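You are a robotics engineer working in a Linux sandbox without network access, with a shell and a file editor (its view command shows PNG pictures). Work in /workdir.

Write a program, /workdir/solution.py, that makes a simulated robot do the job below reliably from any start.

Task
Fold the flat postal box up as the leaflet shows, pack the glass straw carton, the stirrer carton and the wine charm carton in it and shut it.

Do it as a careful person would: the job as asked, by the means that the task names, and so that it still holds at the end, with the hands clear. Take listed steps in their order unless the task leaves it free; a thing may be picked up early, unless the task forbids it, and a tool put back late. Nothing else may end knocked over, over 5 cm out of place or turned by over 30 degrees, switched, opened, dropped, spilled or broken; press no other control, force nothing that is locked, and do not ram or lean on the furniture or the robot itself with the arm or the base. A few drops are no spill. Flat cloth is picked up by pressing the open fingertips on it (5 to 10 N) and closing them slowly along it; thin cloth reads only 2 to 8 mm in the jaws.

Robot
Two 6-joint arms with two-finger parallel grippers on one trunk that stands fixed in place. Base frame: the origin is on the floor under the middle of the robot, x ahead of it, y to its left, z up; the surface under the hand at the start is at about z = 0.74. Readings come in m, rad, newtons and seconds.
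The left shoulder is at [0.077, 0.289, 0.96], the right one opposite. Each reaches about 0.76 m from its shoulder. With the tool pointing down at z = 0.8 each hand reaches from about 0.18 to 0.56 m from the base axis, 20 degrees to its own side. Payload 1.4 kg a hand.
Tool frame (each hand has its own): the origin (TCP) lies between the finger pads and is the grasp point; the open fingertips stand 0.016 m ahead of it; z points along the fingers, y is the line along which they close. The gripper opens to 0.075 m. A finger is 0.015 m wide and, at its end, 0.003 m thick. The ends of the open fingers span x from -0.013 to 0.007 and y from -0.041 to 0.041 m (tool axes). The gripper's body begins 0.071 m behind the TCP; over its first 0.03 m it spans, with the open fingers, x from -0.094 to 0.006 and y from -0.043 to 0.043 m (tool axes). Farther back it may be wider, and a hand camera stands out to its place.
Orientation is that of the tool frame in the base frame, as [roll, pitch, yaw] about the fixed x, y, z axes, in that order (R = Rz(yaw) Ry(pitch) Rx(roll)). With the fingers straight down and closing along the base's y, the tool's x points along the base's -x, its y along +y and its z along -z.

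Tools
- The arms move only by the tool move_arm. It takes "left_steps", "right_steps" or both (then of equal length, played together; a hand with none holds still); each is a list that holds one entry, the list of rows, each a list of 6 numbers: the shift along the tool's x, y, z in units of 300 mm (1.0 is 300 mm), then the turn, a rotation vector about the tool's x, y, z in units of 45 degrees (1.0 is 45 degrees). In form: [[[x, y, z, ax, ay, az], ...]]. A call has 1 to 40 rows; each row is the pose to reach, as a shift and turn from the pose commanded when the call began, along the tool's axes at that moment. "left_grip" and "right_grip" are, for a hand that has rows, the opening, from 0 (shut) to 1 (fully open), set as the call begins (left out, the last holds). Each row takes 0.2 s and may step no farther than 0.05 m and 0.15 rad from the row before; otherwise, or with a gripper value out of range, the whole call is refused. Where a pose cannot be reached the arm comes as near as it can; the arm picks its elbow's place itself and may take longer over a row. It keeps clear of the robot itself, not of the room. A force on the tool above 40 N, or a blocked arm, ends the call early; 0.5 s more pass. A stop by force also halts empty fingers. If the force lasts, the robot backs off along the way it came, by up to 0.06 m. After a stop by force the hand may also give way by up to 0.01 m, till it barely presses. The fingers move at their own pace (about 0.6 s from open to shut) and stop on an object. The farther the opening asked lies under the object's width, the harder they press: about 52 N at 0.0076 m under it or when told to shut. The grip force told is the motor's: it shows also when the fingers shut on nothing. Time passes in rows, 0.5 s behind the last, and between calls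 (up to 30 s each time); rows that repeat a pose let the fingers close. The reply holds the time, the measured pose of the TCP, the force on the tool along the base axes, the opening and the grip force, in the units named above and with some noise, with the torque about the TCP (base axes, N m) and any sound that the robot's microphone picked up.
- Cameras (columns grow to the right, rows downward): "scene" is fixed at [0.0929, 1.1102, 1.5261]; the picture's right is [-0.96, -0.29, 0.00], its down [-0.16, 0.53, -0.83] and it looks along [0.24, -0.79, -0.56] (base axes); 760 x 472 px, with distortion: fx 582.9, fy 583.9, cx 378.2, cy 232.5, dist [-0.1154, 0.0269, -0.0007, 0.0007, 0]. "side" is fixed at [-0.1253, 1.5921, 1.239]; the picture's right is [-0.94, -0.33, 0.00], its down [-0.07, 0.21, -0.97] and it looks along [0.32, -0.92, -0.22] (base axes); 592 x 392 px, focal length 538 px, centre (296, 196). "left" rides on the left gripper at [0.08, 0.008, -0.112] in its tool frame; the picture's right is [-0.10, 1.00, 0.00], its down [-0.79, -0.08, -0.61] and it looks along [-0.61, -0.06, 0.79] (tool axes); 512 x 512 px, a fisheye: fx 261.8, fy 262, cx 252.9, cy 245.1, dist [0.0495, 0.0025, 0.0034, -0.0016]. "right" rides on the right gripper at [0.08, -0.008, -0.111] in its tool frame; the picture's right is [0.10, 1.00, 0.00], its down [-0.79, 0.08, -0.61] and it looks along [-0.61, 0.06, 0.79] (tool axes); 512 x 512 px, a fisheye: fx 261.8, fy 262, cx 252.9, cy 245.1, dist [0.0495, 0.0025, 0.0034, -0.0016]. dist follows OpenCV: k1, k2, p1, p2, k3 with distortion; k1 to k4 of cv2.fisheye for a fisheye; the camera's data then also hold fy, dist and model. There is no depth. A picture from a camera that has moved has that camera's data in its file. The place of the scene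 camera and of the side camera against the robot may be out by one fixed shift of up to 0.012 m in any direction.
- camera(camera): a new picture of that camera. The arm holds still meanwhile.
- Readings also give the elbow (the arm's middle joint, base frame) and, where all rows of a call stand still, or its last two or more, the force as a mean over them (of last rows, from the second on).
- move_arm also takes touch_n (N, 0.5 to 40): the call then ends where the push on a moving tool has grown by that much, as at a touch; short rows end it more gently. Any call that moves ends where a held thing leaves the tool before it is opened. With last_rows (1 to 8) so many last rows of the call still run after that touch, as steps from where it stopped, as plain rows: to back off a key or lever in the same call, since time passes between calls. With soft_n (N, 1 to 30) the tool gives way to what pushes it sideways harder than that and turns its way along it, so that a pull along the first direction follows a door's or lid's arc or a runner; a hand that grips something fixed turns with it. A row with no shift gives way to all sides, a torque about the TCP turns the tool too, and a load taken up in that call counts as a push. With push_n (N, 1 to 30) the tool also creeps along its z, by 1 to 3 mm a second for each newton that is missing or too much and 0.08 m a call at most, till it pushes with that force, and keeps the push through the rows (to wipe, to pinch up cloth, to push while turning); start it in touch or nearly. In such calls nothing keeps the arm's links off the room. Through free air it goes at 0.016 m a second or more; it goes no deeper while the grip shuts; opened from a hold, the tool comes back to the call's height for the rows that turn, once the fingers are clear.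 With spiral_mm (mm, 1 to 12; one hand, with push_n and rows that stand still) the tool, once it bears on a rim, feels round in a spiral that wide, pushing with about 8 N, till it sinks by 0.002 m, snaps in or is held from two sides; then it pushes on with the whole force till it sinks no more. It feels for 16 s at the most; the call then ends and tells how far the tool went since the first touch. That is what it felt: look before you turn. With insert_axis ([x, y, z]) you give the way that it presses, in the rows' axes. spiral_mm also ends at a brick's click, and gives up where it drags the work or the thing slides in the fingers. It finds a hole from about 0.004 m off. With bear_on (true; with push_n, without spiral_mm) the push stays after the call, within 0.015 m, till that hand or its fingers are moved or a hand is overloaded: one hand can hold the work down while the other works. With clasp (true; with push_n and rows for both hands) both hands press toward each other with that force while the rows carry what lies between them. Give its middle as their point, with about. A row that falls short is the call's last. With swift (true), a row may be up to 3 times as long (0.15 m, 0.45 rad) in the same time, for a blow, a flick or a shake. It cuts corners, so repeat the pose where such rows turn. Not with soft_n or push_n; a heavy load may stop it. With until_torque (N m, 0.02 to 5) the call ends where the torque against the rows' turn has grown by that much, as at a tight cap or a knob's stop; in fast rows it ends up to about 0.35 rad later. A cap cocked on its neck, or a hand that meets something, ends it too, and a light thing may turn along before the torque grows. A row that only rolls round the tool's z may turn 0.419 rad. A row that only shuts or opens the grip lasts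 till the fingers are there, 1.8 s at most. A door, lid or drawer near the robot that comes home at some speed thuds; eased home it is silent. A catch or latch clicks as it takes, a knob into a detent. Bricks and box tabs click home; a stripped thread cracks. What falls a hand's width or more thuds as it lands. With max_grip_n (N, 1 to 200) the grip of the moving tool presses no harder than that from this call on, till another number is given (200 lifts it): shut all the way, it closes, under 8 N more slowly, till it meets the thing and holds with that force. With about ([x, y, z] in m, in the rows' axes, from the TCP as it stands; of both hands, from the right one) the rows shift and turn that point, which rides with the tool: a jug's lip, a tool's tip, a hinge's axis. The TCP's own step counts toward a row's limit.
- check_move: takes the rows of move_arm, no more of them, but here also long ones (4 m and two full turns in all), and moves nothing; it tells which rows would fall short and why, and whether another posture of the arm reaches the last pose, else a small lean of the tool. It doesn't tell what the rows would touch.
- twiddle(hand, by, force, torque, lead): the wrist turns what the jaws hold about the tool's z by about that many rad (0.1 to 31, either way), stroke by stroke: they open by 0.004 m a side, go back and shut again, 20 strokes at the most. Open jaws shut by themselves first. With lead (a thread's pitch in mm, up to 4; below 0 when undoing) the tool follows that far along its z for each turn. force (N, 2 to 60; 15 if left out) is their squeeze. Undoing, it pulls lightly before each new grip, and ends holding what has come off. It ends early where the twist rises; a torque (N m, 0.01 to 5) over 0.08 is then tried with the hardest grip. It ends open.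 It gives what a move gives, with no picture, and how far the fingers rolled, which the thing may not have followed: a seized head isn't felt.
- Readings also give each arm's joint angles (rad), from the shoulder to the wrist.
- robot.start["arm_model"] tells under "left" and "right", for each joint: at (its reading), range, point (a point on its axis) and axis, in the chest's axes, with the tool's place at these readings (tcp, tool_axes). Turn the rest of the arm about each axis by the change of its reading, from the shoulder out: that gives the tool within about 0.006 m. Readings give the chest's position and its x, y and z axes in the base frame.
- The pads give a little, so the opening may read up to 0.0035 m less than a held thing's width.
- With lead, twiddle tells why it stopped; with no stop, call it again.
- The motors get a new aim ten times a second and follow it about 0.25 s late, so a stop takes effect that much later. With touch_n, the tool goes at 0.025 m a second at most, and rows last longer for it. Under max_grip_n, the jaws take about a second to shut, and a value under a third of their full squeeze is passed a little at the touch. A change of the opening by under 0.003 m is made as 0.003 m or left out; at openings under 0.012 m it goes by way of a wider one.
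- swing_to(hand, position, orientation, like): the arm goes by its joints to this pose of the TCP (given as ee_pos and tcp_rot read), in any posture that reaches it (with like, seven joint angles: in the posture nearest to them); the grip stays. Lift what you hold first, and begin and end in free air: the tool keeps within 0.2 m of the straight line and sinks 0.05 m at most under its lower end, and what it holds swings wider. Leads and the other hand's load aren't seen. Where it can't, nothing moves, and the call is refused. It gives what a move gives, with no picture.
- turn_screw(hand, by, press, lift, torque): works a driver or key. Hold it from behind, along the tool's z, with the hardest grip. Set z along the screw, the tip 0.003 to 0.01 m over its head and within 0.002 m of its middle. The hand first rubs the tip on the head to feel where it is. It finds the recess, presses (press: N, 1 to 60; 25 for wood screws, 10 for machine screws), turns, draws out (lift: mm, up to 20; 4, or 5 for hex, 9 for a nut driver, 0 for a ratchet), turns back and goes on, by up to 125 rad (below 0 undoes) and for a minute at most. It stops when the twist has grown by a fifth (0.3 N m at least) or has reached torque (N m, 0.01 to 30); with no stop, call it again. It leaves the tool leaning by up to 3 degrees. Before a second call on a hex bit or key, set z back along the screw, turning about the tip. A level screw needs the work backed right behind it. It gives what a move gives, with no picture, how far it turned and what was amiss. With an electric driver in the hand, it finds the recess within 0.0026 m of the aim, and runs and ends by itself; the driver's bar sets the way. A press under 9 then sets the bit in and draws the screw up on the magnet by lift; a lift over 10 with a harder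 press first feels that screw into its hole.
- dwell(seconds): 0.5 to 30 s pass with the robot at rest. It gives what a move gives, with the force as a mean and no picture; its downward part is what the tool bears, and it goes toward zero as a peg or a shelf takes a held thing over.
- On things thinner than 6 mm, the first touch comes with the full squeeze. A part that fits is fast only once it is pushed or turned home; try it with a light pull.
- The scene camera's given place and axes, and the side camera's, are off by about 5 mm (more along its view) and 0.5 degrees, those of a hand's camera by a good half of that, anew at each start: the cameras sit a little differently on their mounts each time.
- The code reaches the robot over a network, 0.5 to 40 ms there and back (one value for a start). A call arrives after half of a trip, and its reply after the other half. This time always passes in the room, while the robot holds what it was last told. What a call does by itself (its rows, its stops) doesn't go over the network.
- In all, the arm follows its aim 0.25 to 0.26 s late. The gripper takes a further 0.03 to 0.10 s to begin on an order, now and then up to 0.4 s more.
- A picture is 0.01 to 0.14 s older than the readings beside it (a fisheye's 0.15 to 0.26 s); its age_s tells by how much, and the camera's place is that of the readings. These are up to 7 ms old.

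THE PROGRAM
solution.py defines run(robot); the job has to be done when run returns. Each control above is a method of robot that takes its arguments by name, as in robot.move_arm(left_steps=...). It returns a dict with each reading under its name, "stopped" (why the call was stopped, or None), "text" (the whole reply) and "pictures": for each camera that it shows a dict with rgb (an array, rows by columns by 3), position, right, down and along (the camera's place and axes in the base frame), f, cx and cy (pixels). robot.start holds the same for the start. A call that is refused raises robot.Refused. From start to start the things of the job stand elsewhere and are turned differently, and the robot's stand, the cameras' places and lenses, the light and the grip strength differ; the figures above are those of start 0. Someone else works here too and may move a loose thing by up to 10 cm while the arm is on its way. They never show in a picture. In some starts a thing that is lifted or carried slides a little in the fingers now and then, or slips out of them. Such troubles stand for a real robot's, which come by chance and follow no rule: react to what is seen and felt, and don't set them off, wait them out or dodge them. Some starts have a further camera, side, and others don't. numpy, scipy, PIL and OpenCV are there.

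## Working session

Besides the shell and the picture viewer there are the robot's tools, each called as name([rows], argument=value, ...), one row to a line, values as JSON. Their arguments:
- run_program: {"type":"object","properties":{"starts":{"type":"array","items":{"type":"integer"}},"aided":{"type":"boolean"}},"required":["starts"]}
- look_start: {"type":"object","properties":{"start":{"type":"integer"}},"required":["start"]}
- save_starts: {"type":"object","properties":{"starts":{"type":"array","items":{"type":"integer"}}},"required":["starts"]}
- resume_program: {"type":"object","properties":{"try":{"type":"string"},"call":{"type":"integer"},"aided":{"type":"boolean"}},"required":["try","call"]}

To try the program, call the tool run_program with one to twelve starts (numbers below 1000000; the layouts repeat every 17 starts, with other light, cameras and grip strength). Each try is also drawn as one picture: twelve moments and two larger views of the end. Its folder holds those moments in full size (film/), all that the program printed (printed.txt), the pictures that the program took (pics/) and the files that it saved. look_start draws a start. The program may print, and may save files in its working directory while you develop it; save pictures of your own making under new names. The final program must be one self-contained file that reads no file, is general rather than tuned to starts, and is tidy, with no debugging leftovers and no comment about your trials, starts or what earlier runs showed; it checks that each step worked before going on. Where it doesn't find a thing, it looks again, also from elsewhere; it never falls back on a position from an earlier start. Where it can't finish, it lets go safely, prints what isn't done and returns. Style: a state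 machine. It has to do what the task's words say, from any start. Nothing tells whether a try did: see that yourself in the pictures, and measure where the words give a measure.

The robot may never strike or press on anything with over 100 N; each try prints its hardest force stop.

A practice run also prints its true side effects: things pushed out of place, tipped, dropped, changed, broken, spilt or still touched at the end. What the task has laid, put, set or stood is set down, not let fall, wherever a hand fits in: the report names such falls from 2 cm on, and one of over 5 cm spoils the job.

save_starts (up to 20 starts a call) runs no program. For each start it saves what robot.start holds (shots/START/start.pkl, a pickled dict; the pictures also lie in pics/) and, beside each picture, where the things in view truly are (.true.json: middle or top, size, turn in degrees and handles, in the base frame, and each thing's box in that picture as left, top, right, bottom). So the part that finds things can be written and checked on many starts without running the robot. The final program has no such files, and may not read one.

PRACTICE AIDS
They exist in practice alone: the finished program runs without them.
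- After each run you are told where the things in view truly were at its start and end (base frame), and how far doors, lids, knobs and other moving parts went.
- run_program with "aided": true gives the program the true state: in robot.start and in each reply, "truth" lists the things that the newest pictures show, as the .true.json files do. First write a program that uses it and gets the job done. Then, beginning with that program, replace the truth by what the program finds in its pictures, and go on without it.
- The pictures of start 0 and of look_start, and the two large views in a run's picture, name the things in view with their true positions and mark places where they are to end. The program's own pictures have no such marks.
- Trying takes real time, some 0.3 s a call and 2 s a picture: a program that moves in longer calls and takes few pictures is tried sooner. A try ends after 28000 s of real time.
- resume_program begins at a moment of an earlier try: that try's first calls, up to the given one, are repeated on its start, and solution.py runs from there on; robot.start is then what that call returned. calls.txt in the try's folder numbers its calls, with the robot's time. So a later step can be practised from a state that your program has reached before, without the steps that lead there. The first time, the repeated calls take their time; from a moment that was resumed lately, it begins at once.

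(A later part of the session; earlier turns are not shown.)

```bash
cd /workdir/src; cat g_steps.py
```

```text
# ======================================================================== the steps

# With the box at these places (x, y, heading), both arms reach its sides, its body, or its lid while that lies flat.
SIDES_HOME, BODY_HOME, LID_HOME = np.array([[0.41, 0.15, 30], [0.41, 0.17, 82], [0.52, 0.135, 160]])
RIM = 0.056


def _finger_skin():
    """Points on the shut fingers, from their tip."""
    points = []
    for z in np.r_[np.linspace(0.0145, -0.005, 20), np.linspace(-0.007, -0.055, 21)]:
        thickness = np.interp(-z, [-0.015, 0, 0.02, 0.04, 0.057], [0.003, 0.0048, 0.01, 0.017, 0.024])
        points += product((0.0065, np.interp(-z, [-0.015, 0.04], [-0.005, -0.05])), (thickness, -thickness), [z])
    return np.array(points) - TIP


FINGER_SKIN = _finger_skin()

# The middle of the free edge by which a panel is folded, its width, and how far aside a hand may take it.
FreeEdge = namedtuple('FreeEdge', 'spot width aside')
FREE_EDGES = {'side_l': FreeEdge((0, 0.1548), 0.0533, 0.05), 'side_r': FreeEdge((0, -0.1548), 0.0533, 0.05),
              'wing_l': FreeEdge((0.218, 0.142), 0.045, 0.018), 'wing_r': FreeEdge((0.218, -0.142), 0.045, 0.018)}


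def home_for(name):
    return SIDES_HOME if name in SIDES else LID_HOME


def rest_after(fold):
    """The angle to which card springs back from a fold that was held for some seconds."""
    return 0.64 * max(fold - 11, 0)


def edge_height(name, angles):
    return apply(panel_pose(name, angles), [*FREE_EDGES[name].spot, 0])[2]


def lean(toward, tilt, roll):
    """Fingers down, then pointing by `tilt` toward an azimuth; `roll` turns the jaws."""
    return about(UP, toward) @ about(Y, -tilt) @ about(UP, roll) @ DOWN


def slope(tilt, side, roll):
    """Fingers down, then pointing by `side` to the left and by `tilt` toward the lid."""
    return about(Y, -tilt) @ about(X, side) @ about(UP, roll) @ DOWN


def lowest_corner(axes):
    """The x of the fingertip's corner that meets a level face first."""
    return 0.001 if abs(axes[2, 0]) < 0.05 else -0.005 if axes[2, 0] > 0 else 0.007


def lying(angles):
    return [name for name, matrix in zip(PANELS, panel_poses(angles)) if matrix[2, 2] > 0.99]


# ---- a hand that holds the box down

def hold_stops(way, opening, later, angles):
    yield Stop('above', way.shifted(UP * 0.06), opening, angles)
    yield Stop('hold', way, opening, angles)
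    yield Stop('alone', way.shifted(), opening, {**angles, **later})


def floor_holds(spots, force, later, angles):
    """Options to press the shut fingers on flat card, at spots that are given with their merit."""
    leans = [(0, 0, roll) for roll in range(0, 360, 60)] + list(product(range(0, 360, 45), (18, 35), range(0, 360, 90)))
    touch = lying(angles)
    return [Option(merit - tilt / 200, touch,
                   partial(hold_stops, Way([*spot, 0.001], lean(toward, tilt, roll), -UP * force), 0, later))
            for spot, merit in spots for toward, tilt, roll in leans]


def rim_holds(force, later, places=(-0.06, 0, 0.06), azimuths=(-90, -45, 0, 45, 90), tilts=(20, 35, 48)):
    """Options to press the shut fingers on the top of the front wall."""
    return [Option(-tilt / 200 - abs(y) * 3, FRONT_WALL + EARS[:2],
                   partial(hold_stops, Way([-0.0732, y, RIM], lean(toward, tilt, roll), -UP * force), 0, later))
            for y, toward, tilt, roll in product(places, azimuths, tilts, range(0, 360, 45))]


# ---- raising a flat panel by its edge, between the open jaws of one hand

class JawLift(namedtuple('JawLift', 'name along flip side')):
    """One fingertip presses the blank inside of the crease; the other one grips the panel's edge and rises."""

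    def way(self, inside, roll, opening, press=0, lift=0, pull=0):
        crease, outward, _, axis = hinge(self.name, {})
        crease = crease + axis * (([*FREE_EDGES[self.name].spot, 0] - crease) @ axis + self.along)
        across = outward * np.cos(np.radians(roll)) + UP * np.sin(np.radians(roll))
        up = cross(axis, across)
        fingers = about(across, self.side) @ -up
        axes = frame(fingers, cross(across * self.flip, fingers))
        at = np.array([lowest_corner(axes), -self.flip * opening / 2, TIP[2]])
        force = up * lift - UP * press - outward * pull
        return Way(crease - outward * inside + UP * CARD / 2, axes, force, at, cross(across * opening, up * lift))

    def rows(self, inside, rest):
        """The panel's angle, the hand's roll, the opening and the outer finger's lift, as the hand rolls."""
        width, first = FREE_EDGES[self.name].width, np.radians(-2.4)
        height = width * np.sin(np.radians(rest) - first) - inside * np.sin(first)
        for roll in first + np.radians([0, 2, 4.5, 7, 10, 13.5, 17, 21]):
            slant = np.arcsin(min((height + inside * np.sin(roll)) / width, 0.94))
            angle = np.degrees(roll + slant)
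            opening = width * np.cos(slant) + inside * np.cos(roll) + CARD / 2 * np.sin(slant)
            lift = 0.19 / width * min((angle - rest) / 13, 1) * np.cos(slant)
            yield angle, np.degrees(roll), opening, lift * (1 if rest < 2 else np.interp(slant, [0.1, 0.5], [0.7, 0]))

    def inside(self, opening, rest):
        return opening - FREE_EDGES[self.name].width * np.cos(np.radians(rest))

    def stops(self, angles):
        inside = self.inside(0.069, angles[self.name])
        yield Stop('hover', self.way(inside, -2.4, WIDE).shifted(UP * 0.06), WIDE, angles)
        yield Stop('work', self.way(inside, -2.4, WIDE, 24), WIDE, angles)
        yield Stop('work', self.way(inside, 20, 0.06, 24), 0.06, {**angles, self.name: 50})


def edge_lifting(name, angles):
    touch, aside = with_children(name) + lying(angles), FREE_EDGES[name].aside * 0.6
    lifts = [JawLift(name, *rest) for rest in product((0, -aside, aside), (1, -1), (0, -12, 12, -25, 25))]
    options = [Option(-abs(lift.side) / 100 - abs(lift.along) * 6, touch, lift.stops, lift) for lift in lifts]
    return Step(Choices(options, angles, presses=True), home=home_for(name))


# ---- pushing a panel round with the shut fingers

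def against(name, angles, spot, axes, force):
    """The shut fingers touch the outer face of a panel, with their tip behind that spot of the blank."""
    matrix, number, skin = panel_pose(name, angles), NUMBER[name], FINGER_SKIN @ axes.T
    local = skin @ matrix[:3, :3] + [*spot, 0]
    over = ((local >= PANEL_LOW[number]) & (local <= PANEL_HIGH[number]))[:, :2].all(1)
    tip = apply(matrix, [*spot, -local[over, 2].max()])
    tip[2] = max(tip[2], -skin[:, 2].min())
    return Way(tip, axes, matrix[:3, 2] * force)


def behind(name, angles, spot, axes, force, depth=0.014):
    """The shut fingers touch a rising panel from outside, with their tip `depth` below that spot of its edge."""
    _, outward, normal, _ = hinge(name, angles)
    away, skin = hinge(name, {}).outward, FINGER_SKIN @ axes.T
    if outward @ away < 0:
        return against(name, angles, spot - away[:2] * depth, axes, force)
    edge = apply(panel_pose(name, angles), [*spot, 0])
    height = max(edge[2] - depth, 0) - skin[:, 2].min()
    below = edge[2] - height - skin[:, 2]
    offsets = np.where(below >= 0, -below * (outward @ away) / max(outward[2], 0.05) - skin @ away, -1)
    contact = skin[offsets.argmax()]
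    inward = 0 if name == 'lid' else np.interp(outward[2], [0.35, 0.8], [5, 0])
    return Way(edge + away * offsets.max() + UP * (height - edge[2]) + contact, axes,
               normal * force - outward * inward, TIP + contact @ axes)


def push_stops(name, spot, axes, stages, angles):
    """Get behind a panel's free edge and push it through the stages: (phase, angles, force)."""
    rest, away = sum(angles[key] for key in stages[0][1]), hinge(name, {}).outward
    first = behind(name, angles, spot, axes, 0)
    under = (apply(panel_pose(name, angles), [*spot, 0]) - apply(first.tool, TIP)) @ away
    back = away * (under + 0.014) if rest < 90 else -hinge(name, angles).normal * 0.015
    yield Stop('hover', first.shifted(back + UP * 0.05), 0, angles)
    yield Stop('near', first.shifted(back), 0, angles)
    yield Stop('work', first.pushing(first.force * 0.8), 0, angles)
    for phase, stage, force in stages:
        more, state = sum(stage.values()) - rest, {**angles, **stage}
        if more > 5:
            yield Stop(phase, behind(name, state, spot, axes, force * min(more / 14, 1)), 0, state)


def pushing_leans(inward, gap):
    """Axes, with their merit, in which the fingertips get under an edge that stands `gap` above the table."""
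    gap = np.clip(gap, 0.008, 0.016)
    for turn, tilt, roll in product((0, -30, 30, -60, 60), (8, 20, 32, 42), range(0, 360, 45)):
        axes = lean(azimuth(inward) + turn, tilt, roll)
        skin = FINGER_SKIN @ axes.T
        height, reach = skin[:, 2] - skin[:, 2].min(), skin @ inward
        bite = reach[height < gap - 0.005].max() - reach[(height > gap - 0.001) & (height < gap + 0.008)].max()
        if bite > 0.0005:
            yield axes, min(bite, 0.004) * 100 - abs(turn) / 250 - 0.4


def sweeping(name, angles):
    """Fold a side or a wing far over, so that it springs back to a right angle."""
    edge, (_, outward, _, axis) = FREE_EDGES[name], hinge(name, {})
    rising = (20, 30, 42, 55, 68, 82, 96, 110, 124, 136)
    if name in SIDES:
        stages = [('work', {name: angle}, 3.8) for angle in rising] + [('bear', {name: 143}, 11), ('bear', {name: 149}, 20)]
        spots = [((x, outward[1] * y), 3 * y - 1.5 * abs(x)) for x in (-0.11, -0.05, 0, 0.05, 0.11) for y in (-0.04, -0.01, 0.02)]
    else:
        stages = [('work', {name: angle}, 4.5) for angle in rising + (148, 158, 166)]
        spots = [((0.218 + x, -outward[1] * y), -3 * y) for x in (-0.06, -0.03, 0, 0.03) for y in (0, 0.02, 0.045)]
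    options = [Option(merit - 0.1 * abs(k), with_children(name) + ['lid'],
                      partial(push_stops, name, edge.spot + axis[:2] * edge.aside * k, axes, stages))
               for axes, merit in pushing_leans(-outward, edge_height(name, angles)) for k in (0, -1, 1)]
    holds = floor_holds(spots, 16, stages[-1][1], angles)
    return Step(Choices(options, angles), Choices(holds, angles, presses=True), home_for(name))


# ---- rolling the front wall over the ears

# The front wall's angle as it rises, and by how much its top and the inner wall give meanwhile.
FRONT_RISE = [(12, 4, 3), (22, 8, 7), (32, 10, 9), (44, 10, 9), (56, 9, 8), (68, 8, 7), (80, 8, 7), (90, 12, 10)]
# The inner fingertip's place from the front crease, the tool's tilt, the opening, the angles of the
# wall's top and of the inner wall, and the push of the outer finger on the front wall.
FRONT_ROLL = [(0.024, 0.091, 22, 0.066, 28, 12, 0), (0.036, 0.08, 22, 0.066, 47, 12, 0),
              (0.043, 0.068, 22, 0.066, 66, 12, 0), (0.046, 0.056, 22, 0.06, 80, 14, 0),
              (0.0455, 0.046, 17, 0.051, 86, 22, 3), (0.0435, 0.035, 11, 0.047, 88, 36, 7),
              (0.041, 0.023, 5, 0.043, 90, 46, 9), (0.0385, 0.012, 0, 0.04, 90, 52, 9)]


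def roll_stops(y, side, roll, angles):
    stages = [('work', {'front': front, 'top': max(angles['top'] + top / 2, top), 'inner': max(angles['inner'] + inner / 2, inner)}, 3.2)
              for front, top, inner in FRONT_RISE]
    forward = Y * np.sign(slope(26, side, roll)[0, 1])
    for phase, way, _, state in push_stops('inner', np.array([-0.188, y]), slope(26, side, roll), stages, angles):
        opening = np.interp(state['front'], [25, 68], [0, 0.066])
        yield Stop(phase, Way(way.point, way.axes, way.force, way.at + forward * opening / 2), opening, state)
    for x, z, tilt, opening, top, inner, push in FRONT_ROLL:
        axes, state = slope(tilt, side, roll), {**angles, 'front': 90, 'top': top, 'inner': inner}
        force, torque = hinge('inner', state).normal * 6.5 + X * push, cross(-axes @ forward * opening, X * push)
        way = Way(PANELS['front'].crease + [x, y, z], axes, force, TIP + forward * opening / 2, torque)
        yield Stop('roll', way, opening, state)


def rolling(angles):
    """Push the front wall up with the shut fingers, then roll the inner wall over it between the opened jaws."""
    touch = FRONT_WALL + EARS[:2] + ('floor',)
    options = [Option(-abs(y) * 6 - abs(side) / 100, touch, partial(roll_stops, y, side, roll))
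               for y, side, roll in product((0, -0.025, 0.025), (0, -15, 15, -30, 30), (90, -90))]
    spots = [((x, y), 0.1 - 3 * abs(y) - 3 * x) for x in (0.03, 0.055) for y in (-0.05, -0.025, 0, 0.025, 0.05)]
    holds = floor_holds(spots, 15, {'front': 90, 'top': 45, 'inner': 45}, angles)
    return Step(Choices(options, angles), Choices(holds, angles, presses=True), BODY_HOME)


def seating(angles):
    """Press the top of the front wall, so that the inner wall's tabs go home in their slots."""
    presses = rim_holds(18, {}, (0, -0.03, 0.03), range(0, 360, 45), (4, 12, 22))
    return Step(Choices(presses, angles, presses=True), home=BODY_HOME)


# ---- turning a panel that is held by its faces

def pinch(name, angles, spot, slant, flip):
    """The jaws hold a spot of a panel; the fingers point at its crease, turned by `slant` in its plane."""
    _, outward, normal, _ = hinge(name, angles)
    fingers = about(normal, slant) @ -outward
    point = apply(panel_pose(name, angles), [*spot, CARD / 2])
    return Way(point, frame(fingers, cross(normal * flip, fingers)), at=NOTHING)


def pinch_stops(first, turning, last, opening, angles):
    """Take a panel at `first`, turn it through the pairs (way, angles) and let it go at the pair `last`."""
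    yield Stop('hover', first.withdrawn(0.045), opening, angles)
    yield Stop('near', first, opening, angles)
    for way, state in turning:
        yield Stop('work', way, CARD, state)
    yield Stop('ease', last[0], 0.024, last[1])
    yield Stop('leave', last[0].withdrawn(0.042), 0.024, last[1])


def bend_stops(name, spot, slant, flip, lag, fold, rest, along, angles):
    """Bend a panel to the angle `fold` and let it go at `rest`; the jaws meet it turned ahead by `lag`."""
    def held(angle, force=NOTHING):
        state = {**angles, **along, name: angle}
        return pinch(name, state, spot, slant, flip).pushing(force), state

    start, opening = angles[name] + lag, 0.04 if name == 'flap' else 0.032
    first = Way(pinch(name, angles, spot, slant, flip).point, held(start)[0].axes, at=NOTHING)
    first = first.shifted(UP * max(0.002 - gripper_balls(first.tool, opening)[:, 2].min(), 0))
    turning = [held(angle, -UP * (0 if name == 'flap' else 2)) for angle in np.linspace(start, fold, 8)]
    return pinch_stops(first, turning, held(rest), opening, angles)


def ear_grip(name, reach, height, slant, flip):
    """The spot, slant and flip for a pinch that takes an ear from above."""
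    along, across = hinge(name, {}).outward[0], hinge(PANELS[name].parent, {}).outward[1]
    return (along * (0.0732 + reach), across * (0.1015 + height)), along * across * (90 + slant), flip


def ear_bending(name, angles):
    """Take an ear from above and turn it about its upright crease, in two goes where the wrist cannot turn so far."""
    side, options = PANELS[name].parent, []
    folds = (161, 115) if angles[name] < 40 else (161,)
    for reach, slant, flip, lag, fold in product((0.044, 0.05), (0, -15, 15, -28, 28, -40, 40), (1, -1), (0, 18), folds):
        grip = ear_grip(name, reach, 0.0475, slant, flip)
        fingers = apply(pinch(name, {side: 90, name: fold}, *grip).tool, FINGER_SKIN + TIP)
        if np.abs(fingers[fingers[:, 2] < RIM, 1]).max() < 0.0965:
            options.append(Option((fold - 161) / 80 - abs(slant) / 100 - (reach - 0.044) * 10 - lag / 100, (name, side),
                                  partial(bend_stops, name, *grip, lag, fold, rest_after(fold), {side: 90.5})))
    spots = [((x, y), -abs(x) - abs(y)) for x in (-0.165, -0.105, -0.05, 0, 0.05, 0.105, 0.17) for y in (-0.065, 0, 0.065)
             if ('inner' if x < -0.08 else 'lid' if x > 0.08 else 'floor') in lying(angles)]
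    holds = floor_holds(spots, 12, {name: 130}, angles)
    return Step(Choices(options, angles), Choices(holds, angles, presses=True), BODY_HOME)


def tip_stops(ear, grip, tilt, angles):
    def held(floor, front, force):
        state = {**angles, 'floor': floor, 'front': front}
        return pinch(ear, state, *grip).pushing(-UP * force), state

    turning = [held(angle, max(angle, angles['front']), min(angle / 4, 4)) for angle in np.linspace(0, tilt, 6)]
    return pinch_stops(turning[0][0], turning, held(0, rest_after(tilt), 0), 0.032, angles)


def front_tipping(angles):
    """Take the box by a front ear and tip it forward, so that the table bends the front wall up."""
    options = [Option((tilt - 38) / 20 - abs(slant) / 100, (ear, PANELS[ear].parent),
                      partial(tip_stops, ear, ear_grip(ear, 0.036, 0.041, slant, flip), tilt))
               for ear, slant, flip, tilt in product(EARS[:2], (0, -15, 15, -28, 28), (1, -1), (38, 32))]
    return Step(Choices(options, angles), home=BODY_HOME)


def flap_bending(angles):
    options = [Option(-abs(slant) / 200 - lag / 60 - abs(y) * 2, ['flap'],
                      partial(bend_stops, 'flap', (0.305, y), slant, flip, lag, 137, rest_after(137), {}))
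               for y, slant, flip, lag in product((0, -0.045, 0.045), (0, -20, 20, -40, 40), (1, -1), (0, 15, 30))]
    return Step(Choices(options, angles), Choices(rim_holds(10, {}), angles, presses=True), BODY_HOME)


def raise_stops(wing, flip, first_slant, last_slant, top, angles):
    across = hinge(wing, {}).outward[1]

    def held(back, lid, slant, push):
        state = {**angles, 'back': back, 'lid': lid}
        _, outward, normal, _ = hinge('back', state)
        way = pinch(wing, state, (0.196, across * 0.128), across * slant, flip)
        return way if push is None else way.pushing(normal * push + outward * 1.5), state

    turning = [held(angles['back'] + (top - angles['back']) * share, max(angles['lid'] * (1 - share), min(50 * share, 7)),
                    first_slant + (last_slant - first_slant) * share, min(20 * share, 3)) for share in np.linspace(0, 1, 8)]
    last = held(top * 0.62, 0, (first_slant + last_slant) / 2, None)
    return pinch_stops(turning[0][0].shifted(), turning, last, 0.03, angles)


def back_raising(angles):
    """Take the lid loosely by a wing and stand the back wall up."""
    options = [Option((top - 86) / 30 - abs(first - last) / 100, WINGS, partial(raise_stops, wing, flip, first, last, top))
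               for wing, flip, top, first, last in product(WINGS, (1, -1), (86, 76), (0, -25), (-10, -25, -40, -55))]
    spots = [((x, y), -3 * abs(y)) for x in (-0.03, 0) for y in (-0.05, 0, 0.05)]
    holds = floor_holds(spots, 12, {'back': 86, 'lid': 7}, angles)
    return Step(Choices(options, angles), Choices(holds, angles, presses=True), BODY_HOME)


# ---- sliding the box, packing it and shutting it

def handle_grips(names, angles):
    """The choices for taking the box by one of these sides; one that is still low is bent up in the jaws."""
    options = []
    for name, k, slant, flip, lag in product(names, (0, -1, 1), (0, -22, 22, -40, 40), (1, -1), (0, 15, 25, 35, 45)):
        edge, (_, outward, _, axis), fold = FREE_EDGES[name], hinge(name, {}), angles[name] + lag
        spot = edge.spot + (axis * edge.aside * 0.7 * k - outward * (0.017 if angles[name] > 45 else 0.009))[:2]
        if lag == 0 or fold < 70:
            stops = partial(bend_stops, name, spot, slant, flip, lag, fold, max(rest_after(fold), angles[name]), {})
            options.append(Option(-abs(slant) / 100 - lag / 60 - abs(k) / 8, [name, 'floor'], stops, name))
    return Choices(options, angles)


def carton_grips(carton):
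    """Ways to hold a carton across its width, in its own frame, each with its merit."""
    length = carton.size[0]
    for x, tilt, roll in product((0, -0.2 * length, 0.2 * length), (0, -12, 12, -24, 24, -34, 34), (0, 180)):
        axes = slope(tilt, 0, roll)
        yield Way([x, 0, 0.003], axes, at=np.array([lowest_corner(axes), 0, TIP[2]])), -abs(tilt) / 100 - abs(x) * 15


def upright_stops(way, opening, height, angles):
    yield Stop('hover', way.shifted(UP * height), opening, angles)
    yield Stop('near', way.shifted(UP * height / 2), opening, angles)
    yield Stop('work', way, opening, angles)


def picking(carton, scene):
    """The choices for taking a carton where it lies, with the jaws as wide as its neighbours allow."""
    options, others = [], scene.others(carton)
    for way, merit in carton_grips(carton):
        for opening in np.minimum(carton.size[1] + np.array([0.024, 0.014, 0.007]), WIDE):
            balls = gripper_balls(way.within(carton.pose).tool, opening)
            if all((other.gaps(balls) - GRIPPER[:, 3]).min() > 0.003 for other in others):
                stops = partial(upright_stops, way.within(inverse(scene.box) @ carton.pose), opening, 0.08)
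                options.append(Option(merit + 20 * (opening - carton.size[1]), (THINGS, 'floor'), stops, (way, opening)))
                break
    return Choices(options, scene.angles) if options else None


def placing(hand, carton, grips, height, angles):
    berths = [pose([*carton.slot, height], about(UP, turn)) for turn in (0, 180)]
    options = [Option(merit, ['floor'], partial(upright_stops, grip[0].within(berth), carton.size[1] + 0.004, 0.08), grip)
               for (grip, merit), berth in product(grips, berths)]
    return Step(Choices(options, angles), home=BODY_HOME, hands=[hand])


SHUTTING = ([('work', {'back': back, 'lid': lid}, 2)
             for back, lid in ((44, 5), (55, 7), (66, 9), (78, 11), (87, 15), (88, 26), (88, 36), (88, 44))]
            + [('tuck', {'back': 88, 'lid': 50 + 6 * k}, 2 + 0.8 * k) for k in range(6)]
            + [('alone', {'back': 89, 'lid': 85}, 6), ('alone', {'back': 90, 'lid': 89}, 6)])


def shutting(angles):
    """One hand pushes the lid over; the fingers of the other stand on the front wall and lead the flap in."""
    options = [Option(merit - abs(y) * 2, ('lid', 'flap'), partial(push_stops, 'lid', np.array([0.262, y]), axes, SHUTTING))
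               for axes, merit in pushing_leans(-X, 0.016) for y in (0, -0.03, 0.03)]
    guides = []
    for y, side, roll in product((0, -0.03, 0.03), (0, -15, 15), (90, 270)):
        axes = slope(21, side, roll)
        way = Way([-0.0738, y, 0.0555], axes, -UP * 14, np.array([lowest_corner(axes), -np.sign(axes[0, 1]) * 0.0055, TIP[2]]))
        guides.append(Option(-abs(side) / 100 - abs(y) * 2, FRONT_WALL + EARS[:2] + ('flap',),
                             partial(hold_stops, way, 0.005, {'back': 88, 'lid': 65, 'flap': 105})))
    return Step(Choices(options, angles), Choices(guides, angles, presses=True), BODY_HOME, in_line=12)
```

```bash
cd /workdir/src; cat d1_camera.py d2_edges.py; 
```

```text
# ======================================================================== pictures

LENS = np.array([0.08, 0, -0.112])
CARD_TINT, GREY_TINT = np.array([[0.22, 0.4], [0.05, 0.15]])
SCALES = (1, 2, 4)


def sample(image, pixels):
    """The image's values at pixels (..., 2); 0 outside it."""
    flat = pixels.reshape(-1, 2).astype(np.float32)
    values = cv2.remap(image, np.resize(flat, (len(flat) // 500 + 1, 500, 2)), None, cv2.INTER_LINEAR)
    return values.reshape(-1, *image.shape[2:])[:len(flat)].reshape(pixels.shape[:-1] + image.shape[2:])


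def blur(image, sigma):
    return cv2.GaussianBlur(image.astype(np.float32), (0, 0), sigma)


def shrunk(mask, pixels):
    return cv2.erode(np.uint8(mask), cv2.getStructuringElement(cv2.MORPH_ELLIPSE, (2 * pixels + 1,) * 2)) > 0


def grown(mask, pixels):
    return ~shrunk(~mask, pixels)


def patches(mask, least_area):
    """The connected parts of a mask, the largest first."""
    _, labels, sizes, _ = cv2.connectedComponentsWithStats(np.uint8(mask))
    areas = sizes[1:, cv2.CC_STAT_AREA]
    return [labels == number + 1 for number in np.argsort(-areas)[:np.count_nonzero(areas >= least_area)]]


def joined(masks, like):
    return np.any([np.zeros_like(like), *masks], 0)


class View:
    """A picture, the pose of its camera, and what its pixels show.

    `shade` is the logarithm of brightness. `tint` holds the logarithms of red over green and of green over blue,
    freed of the camera's cast.
    """

    def __init__(self, name, picture, arms):
        self.name, self.arm = name, copy(arms.get(name))
        self.given = pose(picture['position'], frame(np.array(picture['along']), np.array(picture['right'])))
        self.pose = self.arm.camera_correction(self.arm.faults) @ self.given if self.arm else self.given
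        self.focus = np.array([picture['f'], picture.get('fy', picture['f'])])
        self.centre = np.array([picture['cx'], picture['cy']])
        k = picture.get('dist', np.zeros(5))
        if picture.get('model') == 'fisheye':
            self.angles = np.linspace(0, 1.6, 200)
            self.radii = self.angles * np.polyval([*k[::-1], 1], self.angles ** 2)
        else:
            self.angles = np.linspace(0, 0.9, 200)
            self.radii = np.tan(self.angles) * np.polyval([k[4], k[1], k[0], 1], np.tan(self.angles) ** 2)
        self.rgb = picture['rgb'].astype(np.float32) + 4
        self.open = ~self.covered(arms.values()) & grown(blur(self.rgb.max(2), 2) > 22, 1)
        self.shade, self.tint = np.log(self.rgb.mean(2)), -np.diff(np.log(blur(self.rgb, 0.8)))
        spots = self.project(np.mgrid[0.25:0.6:30j, -0.05:0.45:30j, TABLE:TABLE:1j].reshape(3, -1).T)
        spots = spots[self.shows(self.open, spots)]
        if len(spots):
            self.tint -= np.float32(np.median(sample(self.tint, spots), 0) - CARD_TINT)

    def moved_to(self, camera_pose):
        """The same picture, as if it had been taken from there."""
        view = copy(self)
        view.pose, view.slopes = camera_pose, self.slopes
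        return view

    @property
    def eye(self):
        return self.pose[:3, 3]

    def project(self, points):
        local = (points - self.eye) @ self.pose[:3, :3]
        aside = norm(local[..., :2]) + 1e-9
        radius = np.interp(np.arctan2(aside, local[..., 2]), self.angles, self.radii)
        return local[..., :2] * (radius / aside)[..., None] * self.focus + self.centre

    def rays(self, pixels):
        aside = (pixels - self.centre) / self.focus
        radius = norm(aside)[..., None] + 1e-9
        angle = np.interp(radius, self.radii, self.angles)
        return np.concatenate([aside / radius * np.sin(angle), np.cos(angle)], -1) @ self.pose[:3, :3].T

    def on_level(self, pixels, height):
        rays = self.rays(pixels)
        return self.eye + rays * (height - self.eye[2]) / np.minimum(rays[..., 2:], -0.01)

    @staticmethod
    def shows(mask, pixels):
        return sample(np.uint8(mask), pixels) > 0

    def covered(self, arms):
        """The pixels that the arms hide."""
        height, width = self.rgb.shape[:2]
        balls = np.vstack([arm.true_balls for arm in arms]) - self.eye
        radii = np.tile(RADII + np.interp(RADII, [0.002, 0.012, 0.019], [0, 0.006, 0]), len(arms))
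        radii += 0.002 + 0.025 * norm(balls)
        far = norm(balls) > radii + 0.005
        rays = self.rays(np.stack(np.meshgrid(np.arange(1.5, width, 4), np.arange(1.5, height, 4)), -1))
        inside = (rays @ unit(balls[far]).T - np.sqrt(1 - (radii / norm(balls))[far] ** 2)).max(-1)
        return cv2.resize(inside, (width, height)) > 0

    @cached_property
    def brown(self):
        """The pixels that show card or wood."""
        red, yellow = np.moveaxis(blur(self.tint, 1), -1, 0)
        return self.open & (red + yellow > 0.33) & (red > 0.04) & (yellow > 0.15) & (yellow < red + 0.32)

    def colours(self, sigma):
        """The hue and the strength of the pixels' colours."""
        colour = blur(self.tint, sigma) - GREY_TINT
        return azimuth(np.moveaxis(colour, -1, 0)), norm(colour)

    @cached_property
    def table(self):
        """The pixels that surely show the table or card, and not the floor, which is yellower."""
        hue, _ = self.colours(3)
        mask = shrunk(self.brown & (blur(self.tint.sum(2), 1.5) > 0.47) & (hue < 61), 1)
        pixels = np.stack(np.meshgrid(*map(np.arange, mask.shape[::-1])), -1)
        return joined(patches(mask, 4000), mask) & (self.rays(pixels)[..., 2] < -0.3)

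    @cached_property
    def slopes(self):
        """Slopes of shade, redness and depth of colour; curvatures of shade at three scales; and where they hold."""
        valid = shrunk(grown(self.brown, 2), 3) & self.open
        planes = np.dstack([self.shade, self.tint[..., 0], self.tint.sum(2)])
        filled = blur(planes * valid[..., None], 4) / (blur(valid, 4)[..., None] + 1e-6)
        shade, red, depth = np.moveaxis(np.where(valid[..., None], planes, filled), -1, 0)

        def derivative(plane, sigma, dx, dy):
            return cv2.Sobel(blur(plane, sigma), -1, dx, dy, ksize=1 if dx * dy == 0 else 3) * (
                sigma ** (dx + dy) / (4 if dx * dy else 1 if dx + dy == 2 else 2))

        first = [derivative(plane, sigma, *order) for plane, sigma in ((shade, 1), (red, 1.8), (depth, 1.3))
                 for order in ((1, 0), (0, 1))]
        second = [derivative(shade, sigma, *order) for sigma in SCALES for order in ((2, 0), (1, 1), (0, 2))]
        return cv2.merge(first + second + [np.float32(shrunk(valid, 2))])

    @cached_property
    def cardness(self):
        """From -1 on wood to 1 on card, which is less red than the wood near it, or of a deeper colour in shade."""
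        def local(plane, mask, sigma):
            return ndimage.uniform_filter(plane * mask, sigma) / (ndimage.uniform_filter(np.float32(mask), sigma) + 1e-4)

        brown = self.brown & (self.colours(3)[0] < 62)
        red, depth = local(self.tint[..., 0], brown, 7), local(self.tint.sum(2), brown, 5)
        paler = local(red - 0.3 * depth, brown & (depth < 0.8), 220) - (red - 0.3 * depth)
        values = np.clip(np.maximum(paler / 0.015, (depth - 0.8) / 0.1), -1, 1)
        return np.float32(np.where(brown, values, -0.5 * self.open))


# ======================================================================== the box's edges in a picture

CUT, FOLD, SLOT = range(3)
Pieces = namedtuple('Pieces', 'panel parent sort middle half')


def _pieces():
    """Short straight pieces of the blank's cut edges, creases and slots; each runs clockwise round its panel."""
    def on_crease(name, ends):
        return np.abs((ends - PANELS[name].crease) @ cross(UP, PANELS[name].axis)).max() < 0.0002

    lines = [('floor', SLOT, np.array([[-0.0699, 0.057 * side - 0.013, 0], [-0.0699, 0.057 * side + 0.013, 0]]))
             for side in (1, -1)]
    for name, panel in PANELS.items():
        corners = np.c_[panel.outline, np.zeros(len(panel.outline))]
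        if cv2.contourArea(np.float32(panel.outline), True) > 0:
            corners = corners[::-1]
        for ends in np.stack([corners, np.roll(corners, -1, 0)], 1):
            if not any(on_crease(child, ends) for child in HINGES if PANELS[child].parent == name):
                lines.append((name, FOLD if panel.parent and on_crease(name, ends) else CUT, ends))
    rows = []
    for name, sort, (a, b) in lines:
        count = int(norm(b - a) / 0.015 + 0.6)
        rows += [(NUMBER[name], NUMBER[PANELS[name].parent or name], sort,
                  a + (b - a) * (k + 0.5) / count + UP * CARD / 2, (b - a) / count / 2) for k in range(count)]
    return Pieces(*map(np.array, zip(*rows)))


def _blank():
    """For each millimetre of the flat blank, the number of its panel."""
    numbers = np.full((700, 700), -1, np.int16)
    for number, panel in enumerate(PANELS.values()):
        cv2.fillPoly(numbers, [np.int32((panel.outline[:, ::-1] * 1000 + 350) * 8)], number, shift=3)
    return numbers


PIECES, BLANK = _pieces(), _blank()


def cast(eye, rays, poses):
    """How far rays (states, n, 3) go till they meet a panel (states, panels, 4, 4), and which one that is."""
    axes = poses[..., :3, :3]
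    eyes, rays = (eye - poses[..., None, :3, 3]) @ axes, rays[:, None] @ axes
    reach = (CARD / 2 - eyes[..., 2]) / (rays[..., 2] + 1e-12)
    cells = np.clip((eyes[..., :2] + rays[..., :2] * reach[..., None]) * 1000 + 350.5, 0, len(BLANK) - 1).astype(int)
    reach[(BLANK[cells[..., 0], cells[..., 1]] != np.arange(len(PANELS))[:, None]) | (reach < 0)] = np.inf
    return reach.min(1), reach.argmin(1)


DAYLIGHT = np.array([0.77, 0.19, 1])
RIM_BAND, SLIT, CREASE, CONTRAST, PLAIN = range(5)

# For each look of an edge, how much the cues speak for it (as log odds). The columns: the change of shade as it is
# expected, and either way; the changes of redness and of depth of colour; darkness; ripple; and a constant.
EVIDENCE = np.array([[0.0, 0.0, 1.13, 0.0, 0.8, 1.09, -1.84],
                     [0.0, 0.0, 0.0, 0.0, 1.6, 0.0, -1.01],
                     [0.0, 0.0, 0.0, 0.0, 1.2, 0.0, -0.87],
                     [1.67, 0.0, 0.0, 0.29, 0.0, 0.0, -2.09],
                     [0.0, 1.63, 0.79, 0.0, 0.0, -0.64, -1.45]])


def shade_of(normals):
    return np.log(0.37 + 0.63 * np.maximum(normals @ DAYLIGHT, 0))


def tolerant(odds, sigma=0):
    """Log odds that allow for a piece being hidden by something unforeseen, or lying some pixels aside."""
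    ratios = np.exp(np.minimum(odds, 3.5))
    return np.log(0.15 + 0.85 * (ndimage.gaussian_filter1d(ratios, sigma) if sigma else ratios))


class Edges:
    """The pieces that a view would show of the box in some states (states, panels, 4, 4), and how they would look."""

    def __init__(self, view, poses, chosen=slice(None)):
        panel, parent, sort, middle, half = (column[chosen] for column in PIECES)
        own = poses[:, panel]
        middle, half = apply(own, middle[:, None])[..., 0, :], (own[..., :3, :3] @ half[..., None])[..., 0]
        normal, other = own[..., :3, 2], poses[:, parent][..., :3, 2]
        outward, back, distance = unit(cross(normal, half)), unit(view.eye - middle), norm(view.eye - middle)
        across = unit(cross(back, half))
        across *= np.sign(dot(across, outward))[..., None]

        def beside(offset):
            """The normal of the face that is seen there, its distance from the piece's panel, and if it is wood."""
            rays = unit(middle + across * offset - view.eye)
            reach, met = cast(view.eye, rays, poses)
            normals, wood = np.take_along_axis(poses[..., :3, 2], met[..., None], 1), reach > 9
            normals = np.where(wood[..., None], UP, normals * -np.sign(dot(normals, rays))[..., None])
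            return normals, np.abs(dot(view.eye + rays * np.minimum(reach, 9)[..., None] - middle, normal)), wood

        (near, near_gap, near_wood), (far, far_gap, far_wood) = beside(-0.0028), beside(0.0028)
        flush = (dot(near, far) > 0.985) & (np.maximum(near_gap, far_gap) < 0.002)
        contrast, wood = shade_of(far) - shade_of(near), far_wood * 1 - near_wood
        band = (sort == CUT) & (dot(outward, back) > 0.1) & ~flush
        face_on = band & (dot(outward, back) > 0.5)
        look = np.select([face_on, np.abs(contrast) > 0.3, (sort == FOLD) & (wood == 0), flush, band],
                         [RIM_BAND, CONTRAST, CREASE, SLIT, RIM_BAND], PLAIN)
        width = np.select([look == CREASE, band, sort == SLOT], [0.005, CARD * dot(outward, back), 0.004], 0.0015)

        # The line that shows lies on one of the card's faces; a cut face is dark, and joins the darker side.
        hollow = np.where(np.minimum(dot(normal, back), dot(other, back)) > 0, 1, -1)
        corner = (normal + other) * (hollow / np.maximum(1 + dot(normal, other), 0.8))[..., None]
        face = np.sign(dot(normal, back)) * np.where(band, -np.sign(contrast) * (look == CONTRAST), 1)
        point = middle + np.where((sort == FOLD)[:, None], corner, normal * face[..., None]) * CARD / 2

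        seen = (cast(view.eye, unit(point - view.eye), poses)[0] > norm(point - view.eye) - 0.002)
        seen &= flush | (sort != SLOT)
        self.view, (self.state, number) = view, np.nonzero(seen)
        self.piece, self.point, self.look = np.arange(len(PIECES.panel))[chosen][number], point[seen], look[seen]
        self.contrast, self.wood = np.clip(contrast[seen] / 0.4, -1, 1), wood[seen]
        self.pixel = view.project(self.point)
        self.along = view.project(self.point + half[seen]) - self.pixel
        sideways = view.project(self.point + across[seen] * 0.001) - self.pixel
        self.normal = unit(self.along[:, ::-1] * [1, -1] + 1e-9)
        self.normal *= np.sign(dot(self.normal, sideways))[:, None]
        self.weight = np.minimum(norm(self.along) / 4.5, 1) * (sample(view.slopes, self.pixel)[:, -1] > 0.99)
        self.sigma = (width * view.focus[0] / distance)[seen] * 0.45

    def cues(self, offsets):
        """The cues (pieces, offsets, cues) with the pieces shifted sideways by some pixels, and where they hold."""
        pixels = self.pixel[:, None] + self.normal[:, None] * offsets[:, None]
        values = sample(self.view.slopes, pixels + np.multiply.outer([-0.8, -0.4, 0, 0.4, 0.8], self.along[:, None]))
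        x, y = np.float32(self.normal.T[..., None])
        ripple = np.abs(values[..., 0] * y - values[..., 1] * x).mean(0)
        values = values.mean(0)
        shade, red, depth = (values[..., k] * x + values[..., k + 1] * y for k in (0, 2, 4))
        shares = [np.interp(self.sigma, SCALES, row)[:, None] for row in np.eye(3)]
        dark = sum(share * (values[..., k] * x * x + 2 * values[..., k + 1] * x * y + values[..., k + 2] * y * y)
                   for k, share in zip((6, 9, 12), shares))
        contrast, wood = self.contrast[:, None], self.wood[:, None] * (1 - np.abs(self.contrast[:, None]))
        dark /= np.where(self.look == CREASE, 0.008, 0.03)[:, None]
        cues = [np.arcsinh(shade / 0.03) * contrast, np.arcsinh(np.abs(shade) / 0.015), np.arcsinh(red / 0.006) * wood,
                np.arcsinh(depth / 0.025) * -contrast, np.arcsinh(dark), np.arcsinh(ripple / 0.015), 1 + 0 * shade]
        return np.stack(cues, -1), values[..., 15] > 0.99

    def odds(self, offsets):
        """The log odds (pieces, offsets) that a piece lies so many pixels aside; 0 where the picture does not tell."""
        cues, valid = self.cues(offsets)
        return (cues @ EVIDENCE[self.look][..., None])[..., 0] * valid

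    def score(self):
        """The log odds that each piece lies where it is expected, give or take a pixel."""
        return tolerant(self.odds(np.array([-1, 0, 1])).max(1) - 0.3) * self.weight

    def levers(self):
        """How many pixels each piece moves sideways for a twist (shift, turn about the base's origin)."""
        slopes = dot(self.view.project(self.point + np.eye(3)[:, None] * 1e-4) - self.pixel, self.normal).T / 1e-4
        return np.hstack([slopes, cross(self.point, slopes)])
```

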